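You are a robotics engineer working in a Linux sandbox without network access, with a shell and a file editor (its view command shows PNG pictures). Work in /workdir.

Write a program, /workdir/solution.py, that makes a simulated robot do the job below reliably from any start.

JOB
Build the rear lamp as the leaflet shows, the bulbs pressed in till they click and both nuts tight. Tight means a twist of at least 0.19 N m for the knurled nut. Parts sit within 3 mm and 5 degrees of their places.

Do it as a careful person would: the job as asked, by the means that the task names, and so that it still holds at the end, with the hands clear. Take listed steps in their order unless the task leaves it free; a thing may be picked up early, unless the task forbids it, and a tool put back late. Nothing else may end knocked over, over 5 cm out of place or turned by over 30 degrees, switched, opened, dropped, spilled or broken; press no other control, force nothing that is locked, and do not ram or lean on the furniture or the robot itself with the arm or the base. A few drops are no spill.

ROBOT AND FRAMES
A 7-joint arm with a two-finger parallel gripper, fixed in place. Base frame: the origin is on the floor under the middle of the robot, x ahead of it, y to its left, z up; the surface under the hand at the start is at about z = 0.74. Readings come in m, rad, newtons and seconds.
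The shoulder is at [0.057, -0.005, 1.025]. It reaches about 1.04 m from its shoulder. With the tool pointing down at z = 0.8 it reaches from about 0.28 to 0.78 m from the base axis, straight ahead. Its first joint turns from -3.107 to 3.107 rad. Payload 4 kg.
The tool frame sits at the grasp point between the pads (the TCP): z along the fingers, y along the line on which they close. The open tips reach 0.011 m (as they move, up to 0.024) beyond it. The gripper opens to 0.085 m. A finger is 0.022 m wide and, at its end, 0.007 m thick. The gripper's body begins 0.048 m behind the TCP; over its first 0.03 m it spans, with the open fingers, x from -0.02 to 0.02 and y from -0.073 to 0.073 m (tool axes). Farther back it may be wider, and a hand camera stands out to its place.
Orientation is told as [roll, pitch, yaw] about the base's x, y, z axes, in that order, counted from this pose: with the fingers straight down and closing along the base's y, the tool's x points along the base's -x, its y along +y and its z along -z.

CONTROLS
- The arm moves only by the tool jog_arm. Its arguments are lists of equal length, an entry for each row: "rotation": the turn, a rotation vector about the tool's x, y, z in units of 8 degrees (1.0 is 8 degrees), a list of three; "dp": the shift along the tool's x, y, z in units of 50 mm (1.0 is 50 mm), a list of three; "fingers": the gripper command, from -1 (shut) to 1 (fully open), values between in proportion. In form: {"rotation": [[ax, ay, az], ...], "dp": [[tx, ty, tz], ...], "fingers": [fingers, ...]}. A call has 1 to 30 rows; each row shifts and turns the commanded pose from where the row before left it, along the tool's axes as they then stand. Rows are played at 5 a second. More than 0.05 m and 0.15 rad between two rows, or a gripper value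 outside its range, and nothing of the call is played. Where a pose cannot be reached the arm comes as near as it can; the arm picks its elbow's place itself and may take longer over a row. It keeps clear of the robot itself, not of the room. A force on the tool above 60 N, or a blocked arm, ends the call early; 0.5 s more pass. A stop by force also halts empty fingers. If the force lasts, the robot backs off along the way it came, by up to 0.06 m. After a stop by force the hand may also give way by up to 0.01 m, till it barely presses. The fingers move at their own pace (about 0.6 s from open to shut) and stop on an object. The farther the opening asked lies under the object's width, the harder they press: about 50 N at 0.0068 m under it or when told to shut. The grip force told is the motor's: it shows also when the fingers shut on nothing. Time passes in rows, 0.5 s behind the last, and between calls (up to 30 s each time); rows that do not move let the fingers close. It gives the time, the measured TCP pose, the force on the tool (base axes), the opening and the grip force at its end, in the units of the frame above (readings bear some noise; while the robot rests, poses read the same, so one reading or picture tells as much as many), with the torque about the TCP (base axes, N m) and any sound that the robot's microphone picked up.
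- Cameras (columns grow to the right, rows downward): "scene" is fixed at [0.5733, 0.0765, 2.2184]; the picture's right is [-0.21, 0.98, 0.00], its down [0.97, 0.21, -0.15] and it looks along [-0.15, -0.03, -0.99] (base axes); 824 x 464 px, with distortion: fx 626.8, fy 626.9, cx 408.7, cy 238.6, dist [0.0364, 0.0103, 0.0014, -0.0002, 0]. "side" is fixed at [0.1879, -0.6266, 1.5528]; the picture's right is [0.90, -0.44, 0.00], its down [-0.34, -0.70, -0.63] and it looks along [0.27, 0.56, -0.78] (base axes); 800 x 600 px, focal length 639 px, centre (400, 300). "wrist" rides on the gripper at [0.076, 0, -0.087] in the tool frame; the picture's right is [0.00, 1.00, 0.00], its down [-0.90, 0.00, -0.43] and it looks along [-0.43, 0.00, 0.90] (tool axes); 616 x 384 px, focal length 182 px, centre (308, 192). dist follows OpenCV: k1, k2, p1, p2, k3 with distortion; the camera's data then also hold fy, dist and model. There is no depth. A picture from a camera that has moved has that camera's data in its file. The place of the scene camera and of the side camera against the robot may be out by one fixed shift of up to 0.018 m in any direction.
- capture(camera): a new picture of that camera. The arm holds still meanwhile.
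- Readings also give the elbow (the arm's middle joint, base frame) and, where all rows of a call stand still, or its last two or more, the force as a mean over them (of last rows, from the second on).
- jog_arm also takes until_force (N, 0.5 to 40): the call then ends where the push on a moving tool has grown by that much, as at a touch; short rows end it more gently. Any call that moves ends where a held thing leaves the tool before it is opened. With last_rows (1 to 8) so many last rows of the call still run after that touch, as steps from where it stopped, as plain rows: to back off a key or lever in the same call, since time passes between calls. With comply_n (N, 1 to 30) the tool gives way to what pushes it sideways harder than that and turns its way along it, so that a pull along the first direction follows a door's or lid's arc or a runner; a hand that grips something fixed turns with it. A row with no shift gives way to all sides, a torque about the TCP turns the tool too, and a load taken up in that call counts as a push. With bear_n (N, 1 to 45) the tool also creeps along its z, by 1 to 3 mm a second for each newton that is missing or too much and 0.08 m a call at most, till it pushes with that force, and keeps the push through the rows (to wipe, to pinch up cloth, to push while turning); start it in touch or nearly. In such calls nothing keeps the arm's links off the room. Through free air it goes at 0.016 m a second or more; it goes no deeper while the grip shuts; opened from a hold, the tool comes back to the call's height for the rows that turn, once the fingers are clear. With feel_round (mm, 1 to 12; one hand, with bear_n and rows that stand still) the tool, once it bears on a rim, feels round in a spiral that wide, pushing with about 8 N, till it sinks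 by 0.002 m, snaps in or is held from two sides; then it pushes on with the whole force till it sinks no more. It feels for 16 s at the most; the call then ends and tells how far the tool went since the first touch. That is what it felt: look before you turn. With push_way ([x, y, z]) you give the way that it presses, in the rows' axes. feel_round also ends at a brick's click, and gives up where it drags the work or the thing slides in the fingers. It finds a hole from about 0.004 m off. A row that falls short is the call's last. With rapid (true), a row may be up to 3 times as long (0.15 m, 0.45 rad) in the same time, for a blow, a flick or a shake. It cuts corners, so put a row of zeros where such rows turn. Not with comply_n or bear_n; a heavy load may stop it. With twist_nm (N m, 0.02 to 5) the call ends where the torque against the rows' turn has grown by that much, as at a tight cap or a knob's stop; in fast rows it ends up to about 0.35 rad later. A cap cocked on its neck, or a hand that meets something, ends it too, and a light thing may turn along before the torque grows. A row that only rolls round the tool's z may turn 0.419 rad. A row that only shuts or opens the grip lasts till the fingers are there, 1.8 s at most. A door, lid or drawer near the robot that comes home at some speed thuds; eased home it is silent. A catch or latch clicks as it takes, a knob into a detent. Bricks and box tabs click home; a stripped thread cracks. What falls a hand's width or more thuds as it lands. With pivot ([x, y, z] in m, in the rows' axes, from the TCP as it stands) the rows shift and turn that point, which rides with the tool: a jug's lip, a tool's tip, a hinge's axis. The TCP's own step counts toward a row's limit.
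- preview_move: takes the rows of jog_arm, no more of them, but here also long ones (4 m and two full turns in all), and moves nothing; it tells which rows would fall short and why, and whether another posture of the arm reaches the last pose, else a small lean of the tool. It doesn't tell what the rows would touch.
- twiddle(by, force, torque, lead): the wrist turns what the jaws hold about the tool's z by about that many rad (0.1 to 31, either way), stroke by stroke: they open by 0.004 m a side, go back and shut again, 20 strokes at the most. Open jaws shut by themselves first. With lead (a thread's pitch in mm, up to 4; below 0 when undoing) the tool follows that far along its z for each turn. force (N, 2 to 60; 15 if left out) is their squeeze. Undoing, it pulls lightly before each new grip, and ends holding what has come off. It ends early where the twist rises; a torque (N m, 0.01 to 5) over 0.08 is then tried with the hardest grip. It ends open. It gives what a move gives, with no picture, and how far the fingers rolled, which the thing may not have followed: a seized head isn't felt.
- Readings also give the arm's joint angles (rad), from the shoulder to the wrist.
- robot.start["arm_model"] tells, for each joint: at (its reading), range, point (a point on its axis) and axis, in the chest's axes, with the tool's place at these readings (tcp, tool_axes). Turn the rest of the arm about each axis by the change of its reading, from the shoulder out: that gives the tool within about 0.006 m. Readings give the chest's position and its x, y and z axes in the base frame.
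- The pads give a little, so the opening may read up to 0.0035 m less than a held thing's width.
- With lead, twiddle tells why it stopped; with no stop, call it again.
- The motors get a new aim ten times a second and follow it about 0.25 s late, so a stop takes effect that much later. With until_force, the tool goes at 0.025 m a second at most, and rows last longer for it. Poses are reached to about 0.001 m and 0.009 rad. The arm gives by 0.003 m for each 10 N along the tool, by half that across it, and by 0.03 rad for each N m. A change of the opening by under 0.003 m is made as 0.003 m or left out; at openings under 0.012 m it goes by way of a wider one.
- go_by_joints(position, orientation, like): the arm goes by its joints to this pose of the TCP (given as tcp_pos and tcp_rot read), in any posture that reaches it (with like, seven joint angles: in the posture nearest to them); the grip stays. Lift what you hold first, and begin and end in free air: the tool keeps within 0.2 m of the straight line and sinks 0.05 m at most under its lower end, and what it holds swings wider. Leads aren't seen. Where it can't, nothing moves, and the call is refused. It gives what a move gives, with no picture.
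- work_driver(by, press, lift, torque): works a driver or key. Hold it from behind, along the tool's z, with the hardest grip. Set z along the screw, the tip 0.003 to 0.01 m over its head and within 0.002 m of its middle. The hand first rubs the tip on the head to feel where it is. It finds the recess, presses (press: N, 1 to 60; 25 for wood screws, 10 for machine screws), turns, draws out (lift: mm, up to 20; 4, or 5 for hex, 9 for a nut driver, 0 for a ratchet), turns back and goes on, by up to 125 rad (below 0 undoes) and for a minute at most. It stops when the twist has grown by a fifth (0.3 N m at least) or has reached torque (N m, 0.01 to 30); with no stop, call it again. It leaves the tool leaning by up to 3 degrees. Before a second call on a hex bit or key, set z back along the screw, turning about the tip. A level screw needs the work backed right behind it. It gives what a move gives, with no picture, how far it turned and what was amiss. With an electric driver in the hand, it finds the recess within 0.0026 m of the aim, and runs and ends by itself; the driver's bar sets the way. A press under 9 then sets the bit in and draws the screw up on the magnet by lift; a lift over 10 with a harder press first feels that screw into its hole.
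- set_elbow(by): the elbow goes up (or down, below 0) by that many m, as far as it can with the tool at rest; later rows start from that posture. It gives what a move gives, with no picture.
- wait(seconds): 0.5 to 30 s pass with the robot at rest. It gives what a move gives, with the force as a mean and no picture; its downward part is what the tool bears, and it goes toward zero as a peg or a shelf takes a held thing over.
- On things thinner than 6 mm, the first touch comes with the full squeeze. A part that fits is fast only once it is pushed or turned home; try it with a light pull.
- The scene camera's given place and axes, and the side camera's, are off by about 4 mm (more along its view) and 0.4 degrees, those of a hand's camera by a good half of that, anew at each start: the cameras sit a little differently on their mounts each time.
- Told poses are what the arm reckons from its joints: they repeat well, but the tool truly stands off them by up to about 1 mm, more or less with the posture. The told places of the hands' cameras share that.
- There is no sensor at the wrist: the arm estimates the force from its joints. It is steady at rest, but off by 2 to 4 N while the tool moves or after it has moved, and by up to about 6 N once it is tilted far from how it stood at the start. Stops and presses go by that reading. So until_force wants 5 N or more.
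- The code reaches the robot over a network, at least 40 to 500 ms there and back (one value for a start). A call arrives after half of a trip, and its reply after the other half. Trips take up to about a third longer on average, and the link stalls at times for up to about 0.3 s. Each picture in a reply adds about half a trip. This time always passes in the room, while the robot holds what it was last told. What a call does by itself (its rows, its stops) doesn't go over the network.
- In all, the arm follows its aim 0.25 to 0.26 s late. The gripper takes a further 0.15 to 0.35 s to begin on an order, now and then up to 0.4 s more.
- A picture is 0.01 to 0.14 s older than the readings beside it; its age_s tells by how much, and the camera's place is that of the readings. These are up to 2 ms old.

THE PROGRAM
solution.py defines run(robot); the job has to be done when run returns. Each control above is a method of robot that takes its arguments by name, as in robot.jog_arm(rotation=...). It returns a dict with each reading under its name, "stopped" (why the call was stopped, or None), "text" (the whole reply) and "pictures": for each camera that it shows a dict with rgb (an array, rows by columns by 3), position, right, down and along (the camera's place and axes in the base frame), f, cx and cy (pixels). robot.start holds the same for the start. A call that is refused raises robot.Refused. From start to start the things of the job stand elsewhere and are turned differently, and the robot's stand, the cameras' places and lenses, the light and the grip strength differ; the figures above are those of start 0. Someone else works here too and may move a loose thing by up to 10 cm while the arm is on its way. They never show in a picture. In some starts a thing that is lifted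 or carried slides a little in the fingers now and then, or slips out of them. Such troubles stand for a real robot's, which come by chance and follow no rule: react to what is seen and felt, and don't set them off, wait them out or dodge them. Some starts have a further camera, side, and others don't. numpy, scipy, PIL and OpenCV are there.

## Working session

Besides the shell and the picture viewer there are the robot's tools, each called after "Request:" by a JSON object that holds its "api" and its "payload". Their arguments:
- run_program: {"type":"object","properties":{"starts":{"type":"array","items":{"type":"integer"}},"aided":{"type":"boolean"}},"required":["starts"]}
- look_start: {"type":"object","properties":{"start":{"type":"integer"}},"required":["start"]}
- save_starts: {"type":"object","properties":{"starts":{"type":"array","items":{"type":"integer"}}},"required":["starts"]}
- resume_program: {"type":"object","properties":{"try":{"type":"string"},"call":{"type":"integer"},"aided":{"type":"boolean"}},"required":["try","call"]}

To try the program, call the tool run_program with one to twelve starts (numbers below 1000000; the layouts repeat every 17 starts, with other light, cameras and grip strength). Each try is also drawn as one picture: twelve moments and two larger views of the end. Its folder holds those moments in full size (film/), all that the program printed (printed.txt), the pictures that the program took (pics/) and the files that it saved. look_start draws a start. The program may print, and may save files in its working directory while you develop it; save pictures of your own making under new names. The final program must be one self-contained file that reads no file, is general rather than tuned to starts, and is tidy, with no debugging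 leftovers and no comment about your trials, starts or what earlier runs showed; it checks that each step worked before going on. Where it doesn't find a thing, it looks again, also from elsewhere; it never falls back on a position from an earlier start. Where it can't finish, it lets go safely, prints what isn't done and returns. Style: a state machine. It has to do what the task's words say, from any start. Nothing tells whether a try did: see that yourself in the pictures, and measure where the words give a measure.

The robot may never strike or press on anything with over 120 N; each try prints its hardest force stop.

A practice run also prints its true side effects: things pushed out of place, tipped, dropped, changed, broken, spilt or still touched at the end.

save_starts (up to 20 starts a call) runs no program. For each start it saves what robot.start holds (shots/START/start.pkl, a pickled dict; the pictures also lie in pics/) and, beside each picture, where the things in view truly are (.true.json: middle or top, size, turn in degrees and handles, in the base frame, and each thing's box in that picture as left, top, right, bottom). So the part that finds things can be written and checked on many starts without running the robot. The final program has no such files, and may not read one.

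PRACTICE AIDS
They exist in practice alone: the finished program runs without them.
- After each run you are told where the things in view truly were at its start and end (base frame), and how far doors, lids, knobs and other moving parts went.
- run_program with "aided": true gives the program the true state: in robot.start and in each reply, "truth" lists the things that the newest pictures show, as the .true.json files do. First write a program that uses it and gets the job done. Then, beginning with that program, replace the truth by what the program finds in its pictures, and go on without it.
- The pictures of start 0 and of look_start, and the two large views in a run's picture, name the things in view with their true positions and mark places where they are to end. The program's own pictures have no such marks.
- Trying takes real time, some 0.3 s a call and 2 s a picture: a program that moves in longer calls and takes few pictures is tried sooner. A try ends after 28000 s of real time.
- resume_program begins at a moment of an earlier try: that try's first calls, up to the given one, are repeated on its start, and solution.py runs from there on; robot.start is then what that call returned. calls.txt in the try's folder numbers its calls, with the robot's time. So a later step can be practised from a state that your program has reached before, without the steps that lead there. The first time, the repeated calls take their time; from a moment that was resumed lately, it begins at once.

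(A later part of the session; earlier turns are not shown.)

```bash
cd /workdir; cat src/30_view.py src/35_stencil.py
```

```text
# ---------------------------------------------------------------- pictures and edge fitting

CAMERA_AT = vec(0.0757, 0.0, -0.0856)


def hand_hulls(width):
    """Convex pieces of the gripper in the tool frame, as the hand camera sees them."""
    tip, y = tip_reach(width), width / 2
    pad = box_corners((-0.011, 0.011), (y, y + 0.0075), (tip, tip - 0.038))
    back = np.vstack([box_corners((-0.008, 0.008), (y + 0.004, y + 0.011), (tip - 0.01,)),
                      box_corners((-0.0135, 0.0135), (y + 0.001, y + 0.021), (tip - 0.036, tip - 0.052))])
    links = np.vstack([box_corners((-0.0195, 0.0195), (y + 0.001, y + 0.016), (tip - 0.04,)),
                       box_corners((-0.0195, 0.0195), (y + 0.016, y + 0.033), (tip - 0.047,)),
                       box_corners((-0.0195, 0.0195), (0.004, 0.075), (-0.085,))])
    body = box_corners((-0.03, 0.03), (-0.03, 0.03), (-0.05, -0.085))
    return [body] + [piece * (1, side, 1) for piece in (pad, back, links) for side in (1, -1)]


class View:
    """A picture with its camera; for the hand camera also the tool's pose and what the gripper hides."""

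    def __init__(self, picture, width=None, mount=None):
        self.rgb = np.asarray(picture["rgb"], np.float32)
        self.size = vec(self.rgb.shape[1], self.rgb.shape[0])
        self.focal = vec(picture["f"], picture.get("fy", picture["f"]))
        self.centre = vec(picture["cx"], picture["cy"]) - 0.5
        self.distortion = picture.get("dist")
        axes = np.array([picture["right"], picture["down"], picture["along"]]).T
        self.told = Pose(picture["position"], Rotation.from_matrix(axes).as_matrix())
        self.camera = self.told
        self.width = width
        self.open = np.ones(self.rgb.shape[:2], np.uint8)
        if mount is not None:
            self.tool = self.told @ mount.told.inv()
            self.camera = self.tool @ mount.true
            for hull in hand_hulls(width):
                self.hide(self.tool(hull))

    def tints(self):
        return tints_of(self)

    def vivid(self):
        """The picture with a further channel that sets warm colours off against all others, lit or not."""
        r, _, b = cv2.split(self.rgb * self.gains)
        return np.dstack([0.5 * self.rgb, 110 * np.tanh((r - b - 15) / 35)])

    def gains(self):
        return (BENCH_RGB / bench_colour(self)).astype(np.float32)

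    def project(self, points, camera=None):
        camera = camera or self.camera
        local = (np.asarray(points, float) - camera.p) @ camera.R
        xy = local[..., :2] / np.maximum(local[..., 2:], 1e-3)
        if self.distortion is not None:
            k1, k2, p1, p2, k3 = self.distortion
            x, y = xy[..., 0], xy[..., 1]
            r2 = np.minimum(x * x + y * y, 4.0)
            gain = 1 + r2 * (k1 + r2 * (k2 + r2 * k3))
            xy = np.stack([x * gain + 2 * p1 * x * y + p2 * (r2 + 2 * x * x),
                           y * gain + p1 * (r2 + 2 * y * y) + 2 * p2 * x * y], -1)
        return xy * self.focal + self.centre

    def hide(self, points, grow=2):
        """Leaves the outline of a convex body out of all later measurements."""
        hull = cv2.convexHull(np.clip(self.project(points), -4000, 4000).round().astype(np.int32))
        cv2.fillConvexPoly(self.open, hull, 0)
        cv2.polylines(self.open, [hull], True, 0, 2 * grow - 1)

    def masked(self, hulls, afresh=False):
        """A twin of this view with further bodies left out."""
        twin = copy.copy(self)
        twin.open = np.ones_like(self.open) if afresh else self.open.copy()
        for hull in hulls:
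            twin.hide(hull)
        return twin

    def sample(self, image, pixels, how=cv2.INTER_LINEAR):
        pixels = np.clip(pixels, -100, 10000).astype(np.float32)
        grid = pixels.reshape(len(pixels), -1, 2)
        values = cv2.remap(image, grid[..., 0], grid[..., 1], how, borderMode=cv2.BORDER_CONSTANT)
        return values.reshape(pixels.shape[:-1] + image.shape[2:])

    def sees(self, points):
        return self.sample(self.open, self.project(points), cv2.INTER_NEAREST) > 0

    def tint_at(self, name, points):
        """How much the picture looks like that kind of surface at each point; 0 where it is hidden."""
        return self.sample(self.tints[name], self.project(points)) * self.sees(points)

    def find_edges(self, points, tangents, reach, vivid):
        """Looks across each model edge for a change of colour: its pixel, its normal and its strength."""
        at = self.project(points)
        along = self.project(points + 1e-4 * tangents) - at
        along /= np.maximum(np.linalg.norm(along, axis=1, keepdims=True), 1e-9)
        normal = np.stack([-along[:, 1], along[:, 0]], 1)
        offsets = np.arange(-reach - 1, reach + 1.01, 0.25)
        across = at[:, None] + offsets[None, :, None] * normal[:, None]
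        image = self.vivid if vivid else self.rgb
        profile = sum(self.sample(image, across + side * along[:, None], cv2.INTER_CUBIC) for side in (-0.7, 0, 0.7))
        slope = np.linalg.norm(profile[:, 4:] - profile[:, :-4], axis=2) / 3
        offsets = offsets[2:-2]
        peak = (slope[:, 1:-1] >= slope[:, :-2]) & (slope[:, 1:-1] >= slope[:, 2:])
        merit = np.sqrt(slope[:, 1:-1]) * np.exp(-0.5 * (offsets[1:-1] / (0.9 * reach)) ** 2) * peak
        best, rows = merit.argmax(1) + 1, np.arange(len(at))
        left, top, right = (slope[rows, best + k] for k in (-1, 0, 1))
        offset = offsets[best] + 0.125 * (left - right) / np.minimum(left - 2 * top + right, -1e-6)
        seen = self.sample(self.open, across[:, ::4], cv2.INTER_NEAREST).min(1) > 0
        return at + np.clip(offset, -reach, reach)[:, None] * normal, normal, top * (merit.max(1) > 0), seen


class Mount:
    """The hand camera in the tool frame: as the robot tells it, and as it truly sits."""

    def __init__(self):
        lean = math.asin(0.4305)
        along = vec(-math.sin(lean), 0, math.cos(lean))
        self.told = Pose(CAMERA_AT, np.array([[0, 1, 0], np.cross(along, [0, 1, 0]), along]).T)
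        self.true = self.told


class Edges:
    """Points on a model's edges, in its own frame, with their tangents."""

    def __init__(self, *pieces, vivid=False):
        self.vivid = vivid
        self.points = np.vstack([piece[0] for piece in pieces])
        self.tangents = np.vstack([piece[1] for piece in pieces])


def ring(centre, radius, count):
    """A level circle: points, tangents and outward normals."""
    angles = (np.arange(count) + 0.5) * 2 * math.pi / count
    out = np.stack([np.cos(angles), np.sin(angles), np.zeros(count)], 1)
    return np.array(centre) + radius * out, np.cross(UP, out), out


def only(piece, keep):
    return tuple(part[keep] for part in piece)


def facing(piece, eye):
    """Which points of a rim have their wall turned towards the eye."""
    return np.einsum("ij,ij->i", eye - piece[0], piece[2]) > 0


def flanks(centre, radius, low, high, eye, count):
    """The two outlines of an upright cylinder."""
    towards = flat(eye - np.array(centre))
    angle = math.acos(min(1.0, radius / max(norm(towards), 1e-6)))
    points = [flat(centre) + radius * heading(bearing(towards) + side * angle) + UP * z
              for side in (1, -1) for z in np.linspace(low, high, count)]
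    return np.array(points), np.repeat([UP, -UP], count, axis=0)


class Fit:
    """The result of matching a model to pictures."""

    def __init__(self, x, share, count, spread):
        self.x, self.share, self.count, self.spread = x, share, count, spread


def fit_edges(items, sigma, reaches=(6, 3, 1.5, 1.5), least=10.0):
    """Finds the parameters x, with the prior spreads sigma, that lay model edges on picture edges.

    Each item is (view, model, place): model(eye) gives the edges seen from a point, and place(x) gives
    the model's pose and the camera's (None for the view's own).
    """
    sigma = np.array(sigma, float)
    x = np.zeros(len(sigma))
    for reach in reaches:
        matches, seen_count = [], 0
        for view, model, place in items:
            pose, camera = place(x)
            back = view.camera @ (camera or view.camera).inv() @ pose
            edges = model(back.inv()(view.camera.p))
            pixels, normals, strength, seen = view.find_edges(back(edges.points), edges.tangents @ back.R.T, reach, edges.vivid)
            good = seen & (strength > least)
            seen_count += int(seen.sum())
            matches.append((view, place, edges.points[good], pixels[good], normals[good]))

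        def misses(u):
            parts = []
            for view, place, points, pixels, normals in matches:
                pose, camera = place(u * sigma)
                parts.append(np.einsum("ij,ij->i", view.project(pose(points), camera) - pixels, normals))
            return np.concatenate(parts)

        u, scale = x / sigma, max(0.35, reach / 4)
        for _ in range(4):
            miss = misses(u)
            slopes = np.stack([(misses(u + 1e-3 * e) - miss) * 1e3 for e in np.eye(len(u))], 1)
            for _ in range(3):
                weight = 1 / (1 + (miss / scale) ** 2) / (3 * scale) ** 2
                information = slopes.T @ (slopes * weight[:, None]) + np.eye(len(u))
                step = -np.linalg.solve(information, slopes.T @ (weight * miss) + u)
                u, miss = u + step, miss + slopes @ step
        x = u * sigma
    count = int((np.abs(misses(u)) < 0.7).sum())
    return Fit(x, count / max(seen_count, 1), count, np.sqrt(np.diag(np.linalg.inv(information))) * sigma)


# ---------------------------------------------------------------- finding things by colour and shape

TABLE = 0.74
BENCH_RGB = vec(110, 140, 156)


def ramp(x, start, end):
    return np.clip((x - start) / (end - start), 0, 1)


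def bench_colour(view):
    """The colour of the bench top in this picture: the bluest of the common ones."""
    spots = np.array([heading(a) * r + UP * TABLE for a in np.arange(-1.2, 1.7, 0.02) for r in np.arange(0.25, 0.95, 0.01)])
    colours = view.sample(view.rgb, view.project(spots[view.sees(spots)]))
    colours = colours[colours.sum(1) > 150]
    if len(colours) < 50:
        return BENCH_RGB
    blue = (colours[:, 2] - colours[:, 0]) / (colours.sum(1) + 30)
    middle = np.sort(blue)[int(0.88 * len(blue))]
    for _ in range(4):
        middle = blue[abs(blue - middle) < 0.025].mean()
    return np.median(colours[abs(blue - middle) < 0.025], 0)


def tints_of(view):
    """For each kind of surface, how much every pixel looks like it, from 0 to 1."""
    r, g, b = cv2.split(cv2.GaussianBlur(view.rgb, (0, 0), 0.6) * view.gains)
    total = r + g + b + 30
    warm, leafy, light = (r - b) / total, (2 * g - r - b) / total, (r + g + b) / float(BENCH_RGB.sum())
    plain = ramp(abs(leafy - 0.02), 0.13, 0.07)
    grey = plain * ramp(warm, -0.08, -0.045) * ramp(warm, 0.13, 0.07)
    tints = {"bench": plain * ramp(warm, -0.045, -0.075),
             "grey": grey,
             "dark": grey * ramp(light, 1.15, 0.75),
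             "pale": grey * ramp(light, 0.75, 1.15),
             "white": grey * ramp(light, 1.0, 1.4),
             "green": ramp(leafy, 0.1, 0.17) * ramp(warm, 0.06, 0.0),
             "amber": ramp(warm, 0.24, 0.34) * ramp(leafy, -0.3, -0.15) * ramp(light, 0.45, 0.7),
             "red": ramp(leafy, -0.15, -0.3),
             "wood": ramp(warm, 0.04, 0.12) * ramp(leafy, -0.25, -0.12),
             "brass": ramp(warm, 0.0, 0.14) * ramp(leafy, 0.02, 0.08)}
    return {**tints, **{"no " + name: 1 - tint for name, tint in tints.items()}}


class Stencil:
    """How a thing looks from above. Each layer is (tint, region(x, y), weight); the score is their product."""

    def __init__(self, half, cell, yaws, least, *layers):
        self.half, self.cell, self.yaws, self.least, self.layers = half, cell, yaws, least, layers

    def grid(self, radius):
        ticks = np.arange(-math.ceil(radius / self.cell), math.ceil(radius / self.cell) + 1) * self.cell
        return np.meshgrid(ticks, ticks, indexing="ij")

    def find(self, view, centre, radius, yaws=None, leniency=1.0):
        """The best places within radius of centre and at its height, as (score, pose), best first."""
        x, y = self.grid(radius + self.half)
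        pixels = view.project(np.stack([x, y, 0 * x], -1) + centre)
        seen = view.sample(view.open, pixels, cv2.INTER_NEAREST).astype(np.float32)
        plans = [view.sample(view.tints[tint], pixels) * seen for tint, _, _ in self.layers]
        u, v = self.grid(self.half)
        best, best_yaw = np.zeros_like(seen), np.zeros_like(seen)
        for yaw in self.yaws if yaws is None else yaws:
            score = (np.hypot(x, y) < radius).astype(np.float32)
            along, across = u * math.cos(yaw) + v * math.sin(yaw), v * math.cos(yaw) - u * math.sin(yaw)
            for plan, (_, region, weight) in zip(plans, self.layers):
                mask = region(along, across).astype(np.float32)
                tint, share = (cv2.filter2D(image, -1, mask / mask.sum()) for image in (plan, seen))
                score *= np.clip(tint / np.maximum(0.7 * share + 0.3, 0.6), 0, 1) ** weight
            best_yaw[score > best] = yaw
            best = np.maximum(best, score)
        found = []
        while len(found) < 4 and best.max() > leniency * self.least:
            at = np.unravel_index(best.argmax(), best.shape)
            found.append((float(best[at]), upright(centre + vec(x[at], y[at], 0), best_yaw[at])))
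            best[np.hypot(x - x[at], y - y[at]) < min(self.half, 0.05)] = 0
        return found


def disc(inner, outer, places=(0.0,)):
    return lambda x, y: sum((inner <= np.hypot(x - at, y)) & (np.hypot(x - at, y) < outer) for at in places) > 0


def strip(half_x, y_from, y_to):
    return lambda x, y: (abs(x) < half_x) & (y_from <= abs(y)) & (abs(y) < y_to)


def without(region, gap):
    return lambda x, y: region(x, y) & ~gap(x, y)


HALF_TURN, FULL_TURN = np.radians(np.arange(0, 180, 5)), np.radians(np.arange(0, 360, 30))
```

```bash
cd /workdir; cat src/40_parts.py
```

```text
# ---------------------------------------------------------------- the kit
# Each part's frame sits in the middle of its underside, z up; a plate's x runs along it.
# The housing's frame sits in the middle of its top face, x towards the amber end.

PITCH, STUD_X, STUD_R, STUD_TOP = 0.062, 0.125, 0.003, 0.036
SOCKET_TOP, HOUSING_TOP = 0.014, 0.032
PLATE_HALF = vec(0.14, 0.029)
LENS_R, LENS_TOP, FLANGE_R, FLANGE_TOP = 0.023, 0.032, 0.0265, 0.003
NUT_R, NUT_TOP = 0.013, 0.017
CAP_R, CAP_TOP, GLASS_R, BULB_TOP = 0.0072, 0.018, 0.009, 0.038
BULB_LIES = math.radians(85)
SOCKETS, STUDS = (PITCH, 0.0, -PITCH), (STUD_X, -STUD_X)
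LAMP_HALF, LAMP_TOP, RAIL_TOP = vec(0.1428, 0.0318), SOCKET_TOP + LENS_TOP, 0.014
PAD_DEPTH, FINGER_HALF = 0.007, 0.011
STIFF = 1e-5


def rounded_rectangle(half, corner, z):
    """The rim of a plate: points, tangents and outward normals."""
    points, normals = [], []
    for side in (1, -1):
        for x in np.linspace(-1, 1, 45) * (half[0] - corner):
            points.append((x, side * half[1], z))
            normals.append((0, side, 0))
        for y in np.linspace(-1, 1, 8) * (half[1] - corner):
            points.append((side * half[0], y, z))
            normals.append((side, 0, 0))
        for angle in (0.3, 0.8, 1.3, -0.3, -0.8, -1.3):
            out = heading(angle) * (side, 1, 1)
            points.append(vec(*((half - corner) * np.sign(out[:2])), z) + corner * out)
            normals.append(out)
    return np.array(points), np.cross(UP, normals), np.array(normals, float)


def lathe(profile, centre=(0, 0, 0)):
    """Points on a turned body, from its (radius, height) profile."""
    return np.vstack([ring(vec(*centre) + UP * z, radius, 48)[0] for radius, z in profile])


def outline(body, eye, count):
    """The outline of a convex body as seen from the eye."""
    look = turn(swing(UP, unit(body.mean(0) - eye)))
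    local = (body - eye) @ look
    image = (1000 * local[:, :2] / local[:, 2:]).astype(np.float32)
    corners = cv2.convexHull(image, returnPoints=False).ravel()
    corners = np.r_[corners, corners[0]]
    ends = np.r_[0, np.cumsum(np.linalg.norm(np.diff(image[corners], axis=0), axis=1))]
    at = (np.arange(count) + 0.5) * ends[-1] / count
    piece = np.searchsorted(ends, at) - 1
    steps = np.diff(body[corners], axis=0)[piece]
    part = (at - ends[piece]) / (ends[piece + 1] - ends[piece])
    return body[corners][piece] + steps * part[:, None], steps / np.linalg.norm(steps, axis=1, keepdims=True)


def clean_rim(rim, eye):
    """The stretches of a top rim that hide their wall, so that they make one edge only."""
    sight = eye - rim[0]
    return only(rim, np.einsum("ij,ij->i", sight, rim[2]) < 0.04 * np.linalg.norm(sight, axis=1))


def hole(centre, radius, count):
    points, tangents, out = ring(centre, radius, count)
    return points, tangents, -out


def socket_edges(eye):
    rims = [(ring((x, 0, SOCKET_TOP), 0.0107, 24), hole((x, 0, SOCKET_TOP), 0.0075, 24)) for x in SOCKETS]
    return [clean_rim(outer, eye) for outer, _ in rims] + [inner for _, inner in rims]


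def stud_edges(eye, low):
    return [flanks((x, 0, 0), STUD_R, low, STUD_TOP - 0.003, eye, 8) for x in STUDS
            if norm(flat(eye) - (x, 0, 0)) > 0.3 * eye[2]]


def housing_edges(eye):
    rim = rounded_rectangle(LAMP_HALF, 0.0144, 0.0)
    return Edges(clean_rim(rim, eye), *socket_edges(eye), *stud_edges(eye, 0.008))


def pad_edges(width):
    """The edges of the pads' inner faces, in the tool frame."""
    tip = tip_reach(width)
    ends = [(x, side * width / 2, tip) for side in (1, -1) for x in np.linspace(-0.008, 0.006, 8)]
    backs = [(-0.0107, side * width / 2, tip - z) for side in (1, -1) for z in np.linspace(0.004, 0.03, 12)]
    return Edges((np.array(ends), np.tile([1.0, 0, 0], (len(ends), 1))), (np.array(backs), np.tile(UP, (len(backs), 1))))


def fit_pose(views, model, guess, sigma, reaches=(6, 3, 1.5, 1.5)):
    """Refines a pose in one or more views; sigma tells how far it may shift and turn in its own axes."""
    fit = fit_edges([(view, model, lambda x: (guess.nudged(x), None)) for view in views], sigma, reaches)
    return guess.nudged(fit.x), fit


def calibrate(views, mount, housing):
    """Finds the hand camera's true seat and the housing together, from the housing and the open fingers."""
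    def seat(x):
        return Pose(mount.true.p + x[:3], turn(x[3:6]) @ mount.true.R)

    def housing_at(x):
        return housing.nudged(vec(*x[6:9], 0, 0, x[9]))

    items = []
    for view in views:
        bare = view.masked([], afresh=True)
        items.append((view, housing_edges, lambda x, view=view: (housing_at(x), view.tool @ seat(x))))
        items.append((bare, lambda eye, view=view: pad_edges(view.width),
                      lambda x, view=view: (view.tool, view.tool @ seat(x))))
    fit = fit_edges(items, [0.004] * 3 + [0.007] * 3 + [0.006] * 3 + [0.04], (8, 6, 4, 2, 1.5, 1.5))
    return seat(fit.x), housing_at(fit.x), fit


class Grasp:
    """A way to take a part: the pads close on the anchor, with the finger tips no lower than the floor.

    A direct grasp is one from which the part can be fitted; from the others it is first laid down elsewhere.
    """

    def __init__(self, anchor, floor, yaw, pitch, width, gap, cost, direct):
        R = tool_axes(yaw, pitch)
        tip = anchor + PAD_DEPTH * R[:, 2]
        tip[2] = max(tip[2], floor + FINGER_HALF * abs(math.sin(pitch)))
        self.tool = Pose(tip - tip_reach(width) * R[:, 2], R)
        self.width, self.opening, self.cost, self.direct = width, width + 2 * gap, cost, direct


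class Part:
    """What all parts share. The heights of a fitting are those of the underside, above the housing's top."""

    squeeze = 0.002
    lever = 0.03
    aside = 0.0
    headings = ()
    play = (0.002, 0.002, 0.0003, 0.002, 0.002, STIFF)

    def colour_share(self, view, pose):
        points = pose(self.skin)
        return float(view.tint_at(self.tint, points).sum() / max(view.sees(points).sum(), len(points) / 3))

    def lying(self, pose):
        """How the part comes to rest when it is let go in this pose."""
        return upright(pose.p, pose.yaw)

    def seat_yaws(self, held):
        """The part's turns on the lamp that bring the hand to one of the allowed headings."""
        return [angle - bearing(held.R[1]) + math.pi / 2 for angle in self.headings]


class Plate(Part):
    """A flat part with three windows and a stud hole at each end."""

    squeeze, lever, aside = 0.06, STUD_X, 0.07
    play = (0.002, 0.002, 0.0005, 0.01, 0.005, 0.02)
    skin = box_corners((-0.113, -0.1, -0.031, 0.031, 0.1, 0.113), (-0.02, 0.02), (0.004,))

    def __init__(self, name, tint, thickness, window, seat, entry, dip, collar=0.0):
        self.name, self.tint, self.thickness, self.window, self.collar = name, tint, thickness, window, collar
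        self.seat, self.entry, self.dip = seat, entry, dip
        self.aim, self.enough = seat - 0.003, seat + 0.003
        self.body = box_corners(np.linspace(-1, 1, 9) * PLATE_HALF[0], PLATE_HALF[1] * vec(-1, 1), (0, thickness + collar))
        self.plan_height = RAIL_TOP + thickness
        self.stencil = Stencil(0.15, 0.004, HALF_TURN, 0.4,
                               (tint, without(strip(0.135, 0, 0.026), disc(0, window + 0.003, SOCKETS)), 1.5),
                               ("no " + tint, disc(window - 0.012, window - 0.003, SOCKETS), 0.7),
                               ("bench", strip(0.13, 0.034, 0.044), 0.5))

    def edges(self, eye):
        top = self.thickness
        pieces = [clean_rim(rounded_rectangle(PLATE_HALF, 0.0123, top), eye)]
        pieces += [ring((x, 0, top), 0.0033, 12) for x in STUDS]
        pieces += [clean_rim(hole((x, 0, top + self.collar), self.window, 36), eye) for x in SOCKETS]
        return Edges(*pieces)

    def guesses(self, spot):
        level = [(spot.at_height(TABLE + z), [0.005, 0.005, 0.0005, 0.002, 0.002, 0.05], 1.0) for z in (RAIL_TOP, 0.0)]
        leaning = [(spot.at_height(TABLE + 0.01).nudged(vec(0, 0, 0, roll, 0, 0)), [0.005, 0.005, 0.005, 0.12, 0.06, 0.05], 0.9)
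                   for roll in (0.0, 0.3, -0.3)]
        return level + leaning

    def grasps(self, pose):
        roll = abs(pose.R[2, 1])
        width = 2 * PLATE_HALF[1] * math.sqrt(1 - roll ** 2) + self.thickness * roll
        found = []
        for side in (1, -1):
            yaw = bearing(-side * pose.R[:, 0])
            for x, cost in ((0.031, 0.0), (0.0, 0.2), (0.06, 0.4), (-0.031, 0.5), (-0.07, 1.0), (0.08, 1.0)):
                floor = max(TABLE + 0.001, pose((side * x, 0, 0))[2] - PLATE_HALF[1] * roll - self.dip)
                for pitch in (0.0, -0.2, 0.2, -0.4, 0.4, -0.7):
                    for gap in (0.01, 0.005):
                        found.append(Grasp(pose((side * x, 0, self.thickness / 2 - PLATE_HALF[1] * roll)), floor, yaw, pitch, width,
                                           gap, cost + 2 * abs(pitch) + (0.3 if gap < 0.01 else 0),
                                           roll < 0.06 and abs(pitch) < 0.5 and abs(x) < 0.065))
            if self.window > 0.02:
                found += [Grasp(pose((x, 0, self.thickness / 2)), TABLE + 0.003, yaw + math.pi / 2, pitch,
                                PITCH - 2 * self.window + 0.004, 0.014, 0.3 + abs(pitch), False)
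                          for x in (-PITCH / 2, PITCH / 2) for pitch in (0.0, -0.4, -0.7, -0.85, -1.0)]
        return found

    def seat_yaws(self, held):
        return [0.0, math.pi]


class Lens(Part):
    dome = lathe([(LENS_R, FLANGE_TOP), (LENS_R, LENS_TOP - 0.002), (LENS_R - 0.0017, LENS_TOP - 0.0003)])
    body = np.vstack([dome, lathe([(FLANGE_R, 0), (FLANGE_R, FLANGE_TOP)])])[::4]
    skin = box_corners((-0.012, 0, 0.012), (-0.012, 0, 0.012), (0.012, 0.024))
    plan_height = 0.025
    seat = SOCKET_TOP
    entry, aim, enough = seat + 0.01, seat - 0.003, seat + 0.003
    headings = (0.0, math.pi)

    def __init__(self, tint):
        self.name, self.tint = tint + " lens", tint
        self.stencil = Stencil(0.05, 0.002, [0.0], 0.45, (tint, disc(0, 0.021), 2.0),
                               ("no " + ("pale" if tint == "white" else tint), disc(0.036, 0.048), 2.0))

    def edges(self, eye):
        dome = outline(self.dome, eye, 64)
        top, flange = ring((0, 0, LENS_TOP - 0.001), LENS_R - 0.0004, 48), ring((0, 0, FLANGE_TOP), FLANGE_R, 48)
        return Edges(only(dome, dome[0][:, 2] > 0.012), only(top, facing(top, eye)), only(flange, facing(flange, eye)))

    def guesses(self, spot):
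        return [(spot.at_height(TABLE).shifted(by), [0.004, 0.004, 0.0005, 0.002, 0.002, STIFF], 1.0)
                for by in box_corners((0, -0.007, 0.007), (0, -0.007, 0.007), (0,))]

    def grasps(self, pose):
        return [Grasp(pose((0, 0, 0.019)), pose.p[2] + 0.008, yaw, pitch, 2 * LENS_R, 0.012, 2 * abs(pitch), abs(pitch) < 0.45)
                for yaw in FULL_TURN for pitch in (0.0, -0.2, 0.2, -0.4, 0.4, -0.6, -0.8)]


class Nut(Part):
    name, tint, squeeze = "nut", "grey", 0.003
    body = lathe([(NUT_R, 0), (NUT_R, NUT_TOP)])[::4]
    skin = ring((0, 0, NUT_TOP - 0.003), 0.008, 12)[0]
    plan_height = 0.014
    seat = 0.023
    entry, aim, enough = STUD_TOP + 0.003, STUD_TOP - 0.012, STUD_TOP - 0.004
    headings = FULL_TURN
    stencil = Stencil(0.03, 0.0015, [0.0], 0.45, ("grey", disc(0.004, 0.012), 1.5), ("no wood", disc(0, 0.018), 2.0),
                      ("no grey", disc(0.02, 0.029), 2.0), ("bench", disc(0.02, 0.029), 0.5))

    def edges(self, eye):
        return Edges(ring((0, 0, NUT_TOP - 0.0005), NUT_R - 0.0001, 40), ring((0, 0, NUT_TOP), 0.003, 20))

    def guesses(self, spot):
        return [(spot.at_height(TABLE).shifted(by), [0.003, 0.003, 0.0003, 0.002, 0.002, STIFF], 1.0)
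                for by in box_corners((0, -0.004, 0.004), (0, -0.004, 0.004), (0,))]

    def grasps(self, pose):
        return [Grasp(pose((0, 0, 0.013)), pose.p[2] + 0.004, yaw, pitch, 2 * NUT_R, 0.009, 2 * abs(pitch), pitch == 0)
                for yaw in FULL_TURN for pitch in (0.0, -0.3, 0.3, -0.55, -0.8)]


class Bulb(Part):
    name, tint = "bulb", "brass"
    cap = lathe([(CAP_R - 0.0015, 0), (CAP_R, 0.0018), (CAP_R, CAP_TOP)])
    glass = lathe([(CAP_R, CAP_TOP), (GLASS_R, CAP_TOP + 0.004), (GLASS_R, BULB_TOP - 0.004), (0.006, BULB_TOP)])
    body = np.vstack([cap, glass])[::6]
    skin = box_corners((-0.003, 0.003), (-0.003, 0.003), (0.004, 0.009, 0.014))
    plan_height = 0.009
    play = (0.0005, 0.002, 0.002, 0.1, 0.02, STIFF)
    seat = 0.0
    entry, aim, enough = SOCKET_TOP + 0.003, SOCKET_TOP - 0.009, SOCKET_TOP - 0.006
    headings = [side * angle for side in (1, -1) for angle in (0.7, 1.0, 1.3, 1.84, 2.14, 2.44)]
    stencil = Stencil(0.025, 0.0015, [0.0], 0.3, ("brass", disc(0, 0.007), 1.0),
                      ("no wood", disc(0.014, 0.024), 1.5), ("bench", disc(0.014, 0.024), 0.5))

    def edges(self, eye):
        cap, glass = outline(self.cap, eye, 56), outline(self.glass, eye, 24)
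        neck = ring((0, 0, CAP_TOP), CAP_R, 24)
        return Edges(only(cap, cap[0][:, 2] < CAP_TOP - 0.001), only(neck, facing(neck, eye)),
                     only(glass, glass[0][:, 2] > CAP_TOP + 0.003), vivid=True)

    def guesses(self, spot):
        middle = spot.at_height(TABLE + 0.0077)
        return [(middle @ upright((0, 0, 0), yaw) @ Pose(R=turn([0, BULB_LIES, 0])) @ Pose(UP * -CAP_TOP / 2),
                 [0.0005, 0.003, 0.003, 0.3, 0.03, STIFF], 1.0) for yaw in FULL_TURN]

    def lying(self, pose):
        return pose

    def grasps(self, pose):
        along, floor = bearing(pose.R[:, 2]), TABLE + 0.002
        found = [Grasp(pose((0, 0, 0.027)), floor + 0.001, along, -math.pi / 4, 2 * GLASS_R, gap, cost, True)
                 for gap, cost in ((0.01, 0.0), (0.005, 0.3))]
        for flip in (0.0, math.pi):
            for pitch in (0.0, -0.4, 0.4, -0.7, -0.9):
                for skew in (0.0, 0.4, -0.4):
                    cost = abs(pitch) + 2 * abs(skew)
                    found.append(Grasp(pose((0, 0, 0.024)), floor, along + flip + skew, pitch, 2 * GLASS_R, 0.007 + 0.02 * abs(skew), cost, False))
                found.append(Grasp(pose((0, 0, BULB_TOP / 2)), floor, along + flip + math.pi / 2, pitch, BULB_TOP, 0.008, 1 + abs(pitch), False))
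        return found


GASKET = Plate("gasket", "green", 0.004, 0.0118, seat=0.0, entry=STUD_TOP + 0.003, dip=0.001)
REFLECTOR = Plate("reflector", "pale", 0.010, 0.0175, seat=0.004, entry=STUD_TOP + 0.003, dip=0.001, collar=0.006)
BEZEL = Plate("bezel", "grey", 0.006, 0.0238, seat=SOCKET_TOP + FLANGE_TOP, entry=LAMP_TOP + 0.003, dip=-0.0003)
NUT, BULB = Nut(), Bulb()
STEPS = ([(GASKET, 0.0), (REFLECTOR, 0.0)] + [(BULB, x) for x in SOCKETS]
         + [(Lens(tint), x) for tint, x in zip(("amber", "red", "white"), SOCKETS)]
         + [(BEZEL, 0.0)] + [(NUT, x) for x in STUDS])

HOUSING_STENCIL = Stencil(0.17, 0.004, HALF_TURN, 0.2, ("dark", without(strip(0.135, 0, 0.028), disc(0, 0.015, SOCKETS)), 2.0),
                          ("wood", strip(0.16, 0.036, 0.054), 0.7), ("no dark", strip(0.16, 0.036, 0.054), 0.5),
                          ("no bench", disc(0, 0.022, SOCKETS), 1.0))
LEAFLET_STENCIL = Stencil(0.24, 0.005, None, 0.2, ("white", lambda x, y: (abs(y) < 0.205) & (0 < x) & (x < 0.025), 1.0),
                          ("no bench", lambda x, y: (abs(y) < 0.2) & (0 < x) & (x < 0.1), 2.0),
                          ("bench", lambda x, y: (abs(y) < 0.22) & (-0.03 < x) & (x < 0), 1.0),
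                          ("bench", strip(0.015, 0.215, 0.235), 0.3))
```

```bash
cd /workdir; cat src/50_bench.py
```

```text
# ---------------------------------------------------------------- the bench and what stands on it

CLUTTER = 0.036
LEAFLET_HALF, LEAFLET_DEPTH, LEAFLET_TOP = 0.21, 0.2, 0.275
LEAFLET_BODY = np.vstack([box_corners((0, LEAFLET_DEPTH), (-LEAFLET_HALF, LEAFLET_HALF), (0,)),
                          box_corners((0.08, LEAFLET_DEPTH), (-LEAFLET_HALF, LEAFLET_HALF), (LEAFLET_TOP,))])
LAMP_BODY = box_corners(*[(-h, h) for h in LAMP_HALF], (-0.02, SOCKET_TOP))


def finger_points(opening, width):
    """Points on the open fingers, as low as they come while they close to a width; tool frame."""
    y, tip = opening / 2, tip_reach(width)
    finger = box_corners((-0.012, -0.004, 0.004, 0.012), (y + 0.001, y + 0.009), tip - vec(0, 0.01, 0.02, 0.03))
    return np.vstack([finger, finger * (1, -1, 1)])


def hand_points(opening):
    """Points on the hand behind the fingers, its camera and the wrist; tool frame."""
    y, tip = opening / 2, tip_reach(opening)
    knuckle = np.vstack([box_corners((-0.0135, 0, 0.0135), (y, y + 0.021), (tip - 0.036,)),
                         box_corners((-0.0195, 0, 0.0195), (y + 0.016, y + 0.033), (tip - 0.047,)),
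                         box_corners((-0.02, 0.02), (0.045, 0.073), (-0.08,))])
    palm = box_corners((-0.03, 0, 0.03), (-0.025, 0, 0.025), (-0.05, -0.08))
    camera = Mount().told(box_corners((-0.023, 0, 0.023), (-0.023, 0, 0.023), (0.002, -0.026)))
    boxes = np.vstack([box_corners((-0.06,), (-0.025, 0, 0.025), (-0.11, -0.15)), box_corners((0.085,), (-0.045, 0, 0.045), (-0.18,))])
    wrist = lathe([(0.048, -0.13), (0.048, -0.2), (0.055, -0.26), (0.07, -0.32)])[::6]
    return np.vstack([knuckle, knuckle * (1, -1, 1), palm, camera, boxes, wrist])


class Bench:
    """Knows where the lamp and the leaflet stand, and so where the hand may go."""

    def __init__(self):
        self.lamp = None
        self.leaflet = None

    def hulls(self):
        """The bodies that are left out when a loose part is looked for."""
        studs = [self.lamp(NUT.body + (x, 0, NUT.seat)) for x in STUDS]
        sockets = [self.lamp(Lens.body + (x, 0, Lens.seat)) for x in SOCKETS]
        return [self.lamp(LAMP_BODY), *studs, *sockets] + ([self.leaflet(LEAFLET_BODY)] if self.leaflet else [])

    def headroom(self, points, floor, margin):
        """How far the lowest of the points is above the floor, the lamp and the leaflet, each grown by margin."""
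        ground = np.full(len(points), floor)
        if self.lamp:
            inside = (abs(self.lamp.inv()(points)[:, :2]) < LAMP_HALF + margin).all(1)
            ground[inside] = self.lamp.p[2] + LAMP_TOP + min(margin, 0.012)
        if self.leaflet:
            x, y, _ = self.leaflet.inv()(points).T
            spare = margin + 0.008
            inside = (abs(y) < LEAFLET_HALF + spare) & (-spare < x) & (x < LEAFLET_DEPTH + spare)
            ground = np.maximum(ground, inside * (TABLE + np.minimum(3.3 * (x + spare), LEAFLET_TOP + spare)))
        return float((points[:, 2] - ground).min())

    def risk(self, tool, opening, width, views):
        """Infinite if the hand would hit something known; else grows with its low points not seen over bare bench."""
        fingers, hand = tool(finger_points(opening, width)), tool(hand_points(opening))
        if self.headroom(fingers, TABLE - 0.002, 0.003) < 0 or self.headroom(hand, TABLE + 0.008, 0.006) < 0:
            return math.inf
        points = np.vstack([fingers, hand])
        bare = np.max([view.tint_at("bench", points) for view in views], axis=0)
        return 0.6 * float(ramp(bare, 0.5, 0.2) @ ramp(points[:, 2] - TABLE, CLUTTER + 0.004, 0.012))

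    def routes(self, start, goal, points, centre):
        """Ways from start to goal that keep the points clear of everything, as low as they can; shortest first."""
        found = []
        for dip in (0.0, 0.1, 0.3):
            for extra_turns in (0, 1, -1):
                way = [start] + arc(start, goal, centre, dip, extra_turns)
                needs = vec(*(pose.p[2] - min(0, self.headroom(pose(points), TABLE + CLUTTER + 0.012, 0.02)) for pose in way))
                apart = np.maximum(abs(np.subtract.outer(range(len(way)), range(len(way)))) - 1, 0)
                way = [pose.at_height(z) for pose, z in zip(way, (needs - 0.03 * apart).max(1))]
                found.append(line(start, way[0]) + way[1:] + line(way[-1], goal))
        return sorted(found, key=len)


def lamp_edges(done):
    """The model of the lamp with these parts on it, in the housing's frame."""
    plates = [part for part, _ in done if isinstance(part, Plate)]
    if not plates:
        return housing_edges
    top = plates[-1]

    def edges(eye):
        plate = top.edges(eye - UP * top.seat)
        sockets = socket_edges(eye) if top is not BEZEL else []
        return Edges((plate.points + UP * top.seat, plate.tangents), *sockets, *stud_edges(eye, top.seat + top.thickness + 0.003))
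    return edges


def fit_held(view, part, held, looseness):
    """Refines where a part sits in the hand; it can slide and swivel between the pads more than across them."""
    pads = Pose(UP * (tip_reach(view.width) - PAD_DEPTH))

    def moved(x):
        return pads.nudged(x) @ pads.inv() @ held

    sigma = looseness * vec(0.001, 0.0005, 0.0005, 0.004, 0.008, 0.004)
    reaches = (3, 1.5, 1.5) if looseness <= 1 else (8, 5, 3, 1.5, 1.5)
    fit = fit_edges([(view, part.edges, lambda x: (view.tool @ moved(x), None))], sigma, reaches)
    return moved(fit.x), fit


def looks_right(view, part, pose, fit):
    return fit.share > 0.55 and fit.count > 20 and part.colour_share(view, pose) > 0.45


def locate(view, part, near, radius=0.13):
    """The pose of such a part near a point, from a close picture; None if there is none."""
    found = []
    for score, spot in part.stencil.find(view, flat(near) + UP * (TABLE + part.plan_height), radius, leniency=0.4):
        fits = [(*fit_pose([view], part.edges, guess, sigma), trust) for guess, sigma, trust in part.guesses(spot)]
        pose, fit, _ = max(fits, key=lambda entry: entry[1].count * entry[2])
        if looks_right(view, part, pose, fit):
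            found.append((fit.share + score - norm(flat(pose.p - near)), pose))
    return max(found, key=lambda entry: entry[0])[1] if found else None
```

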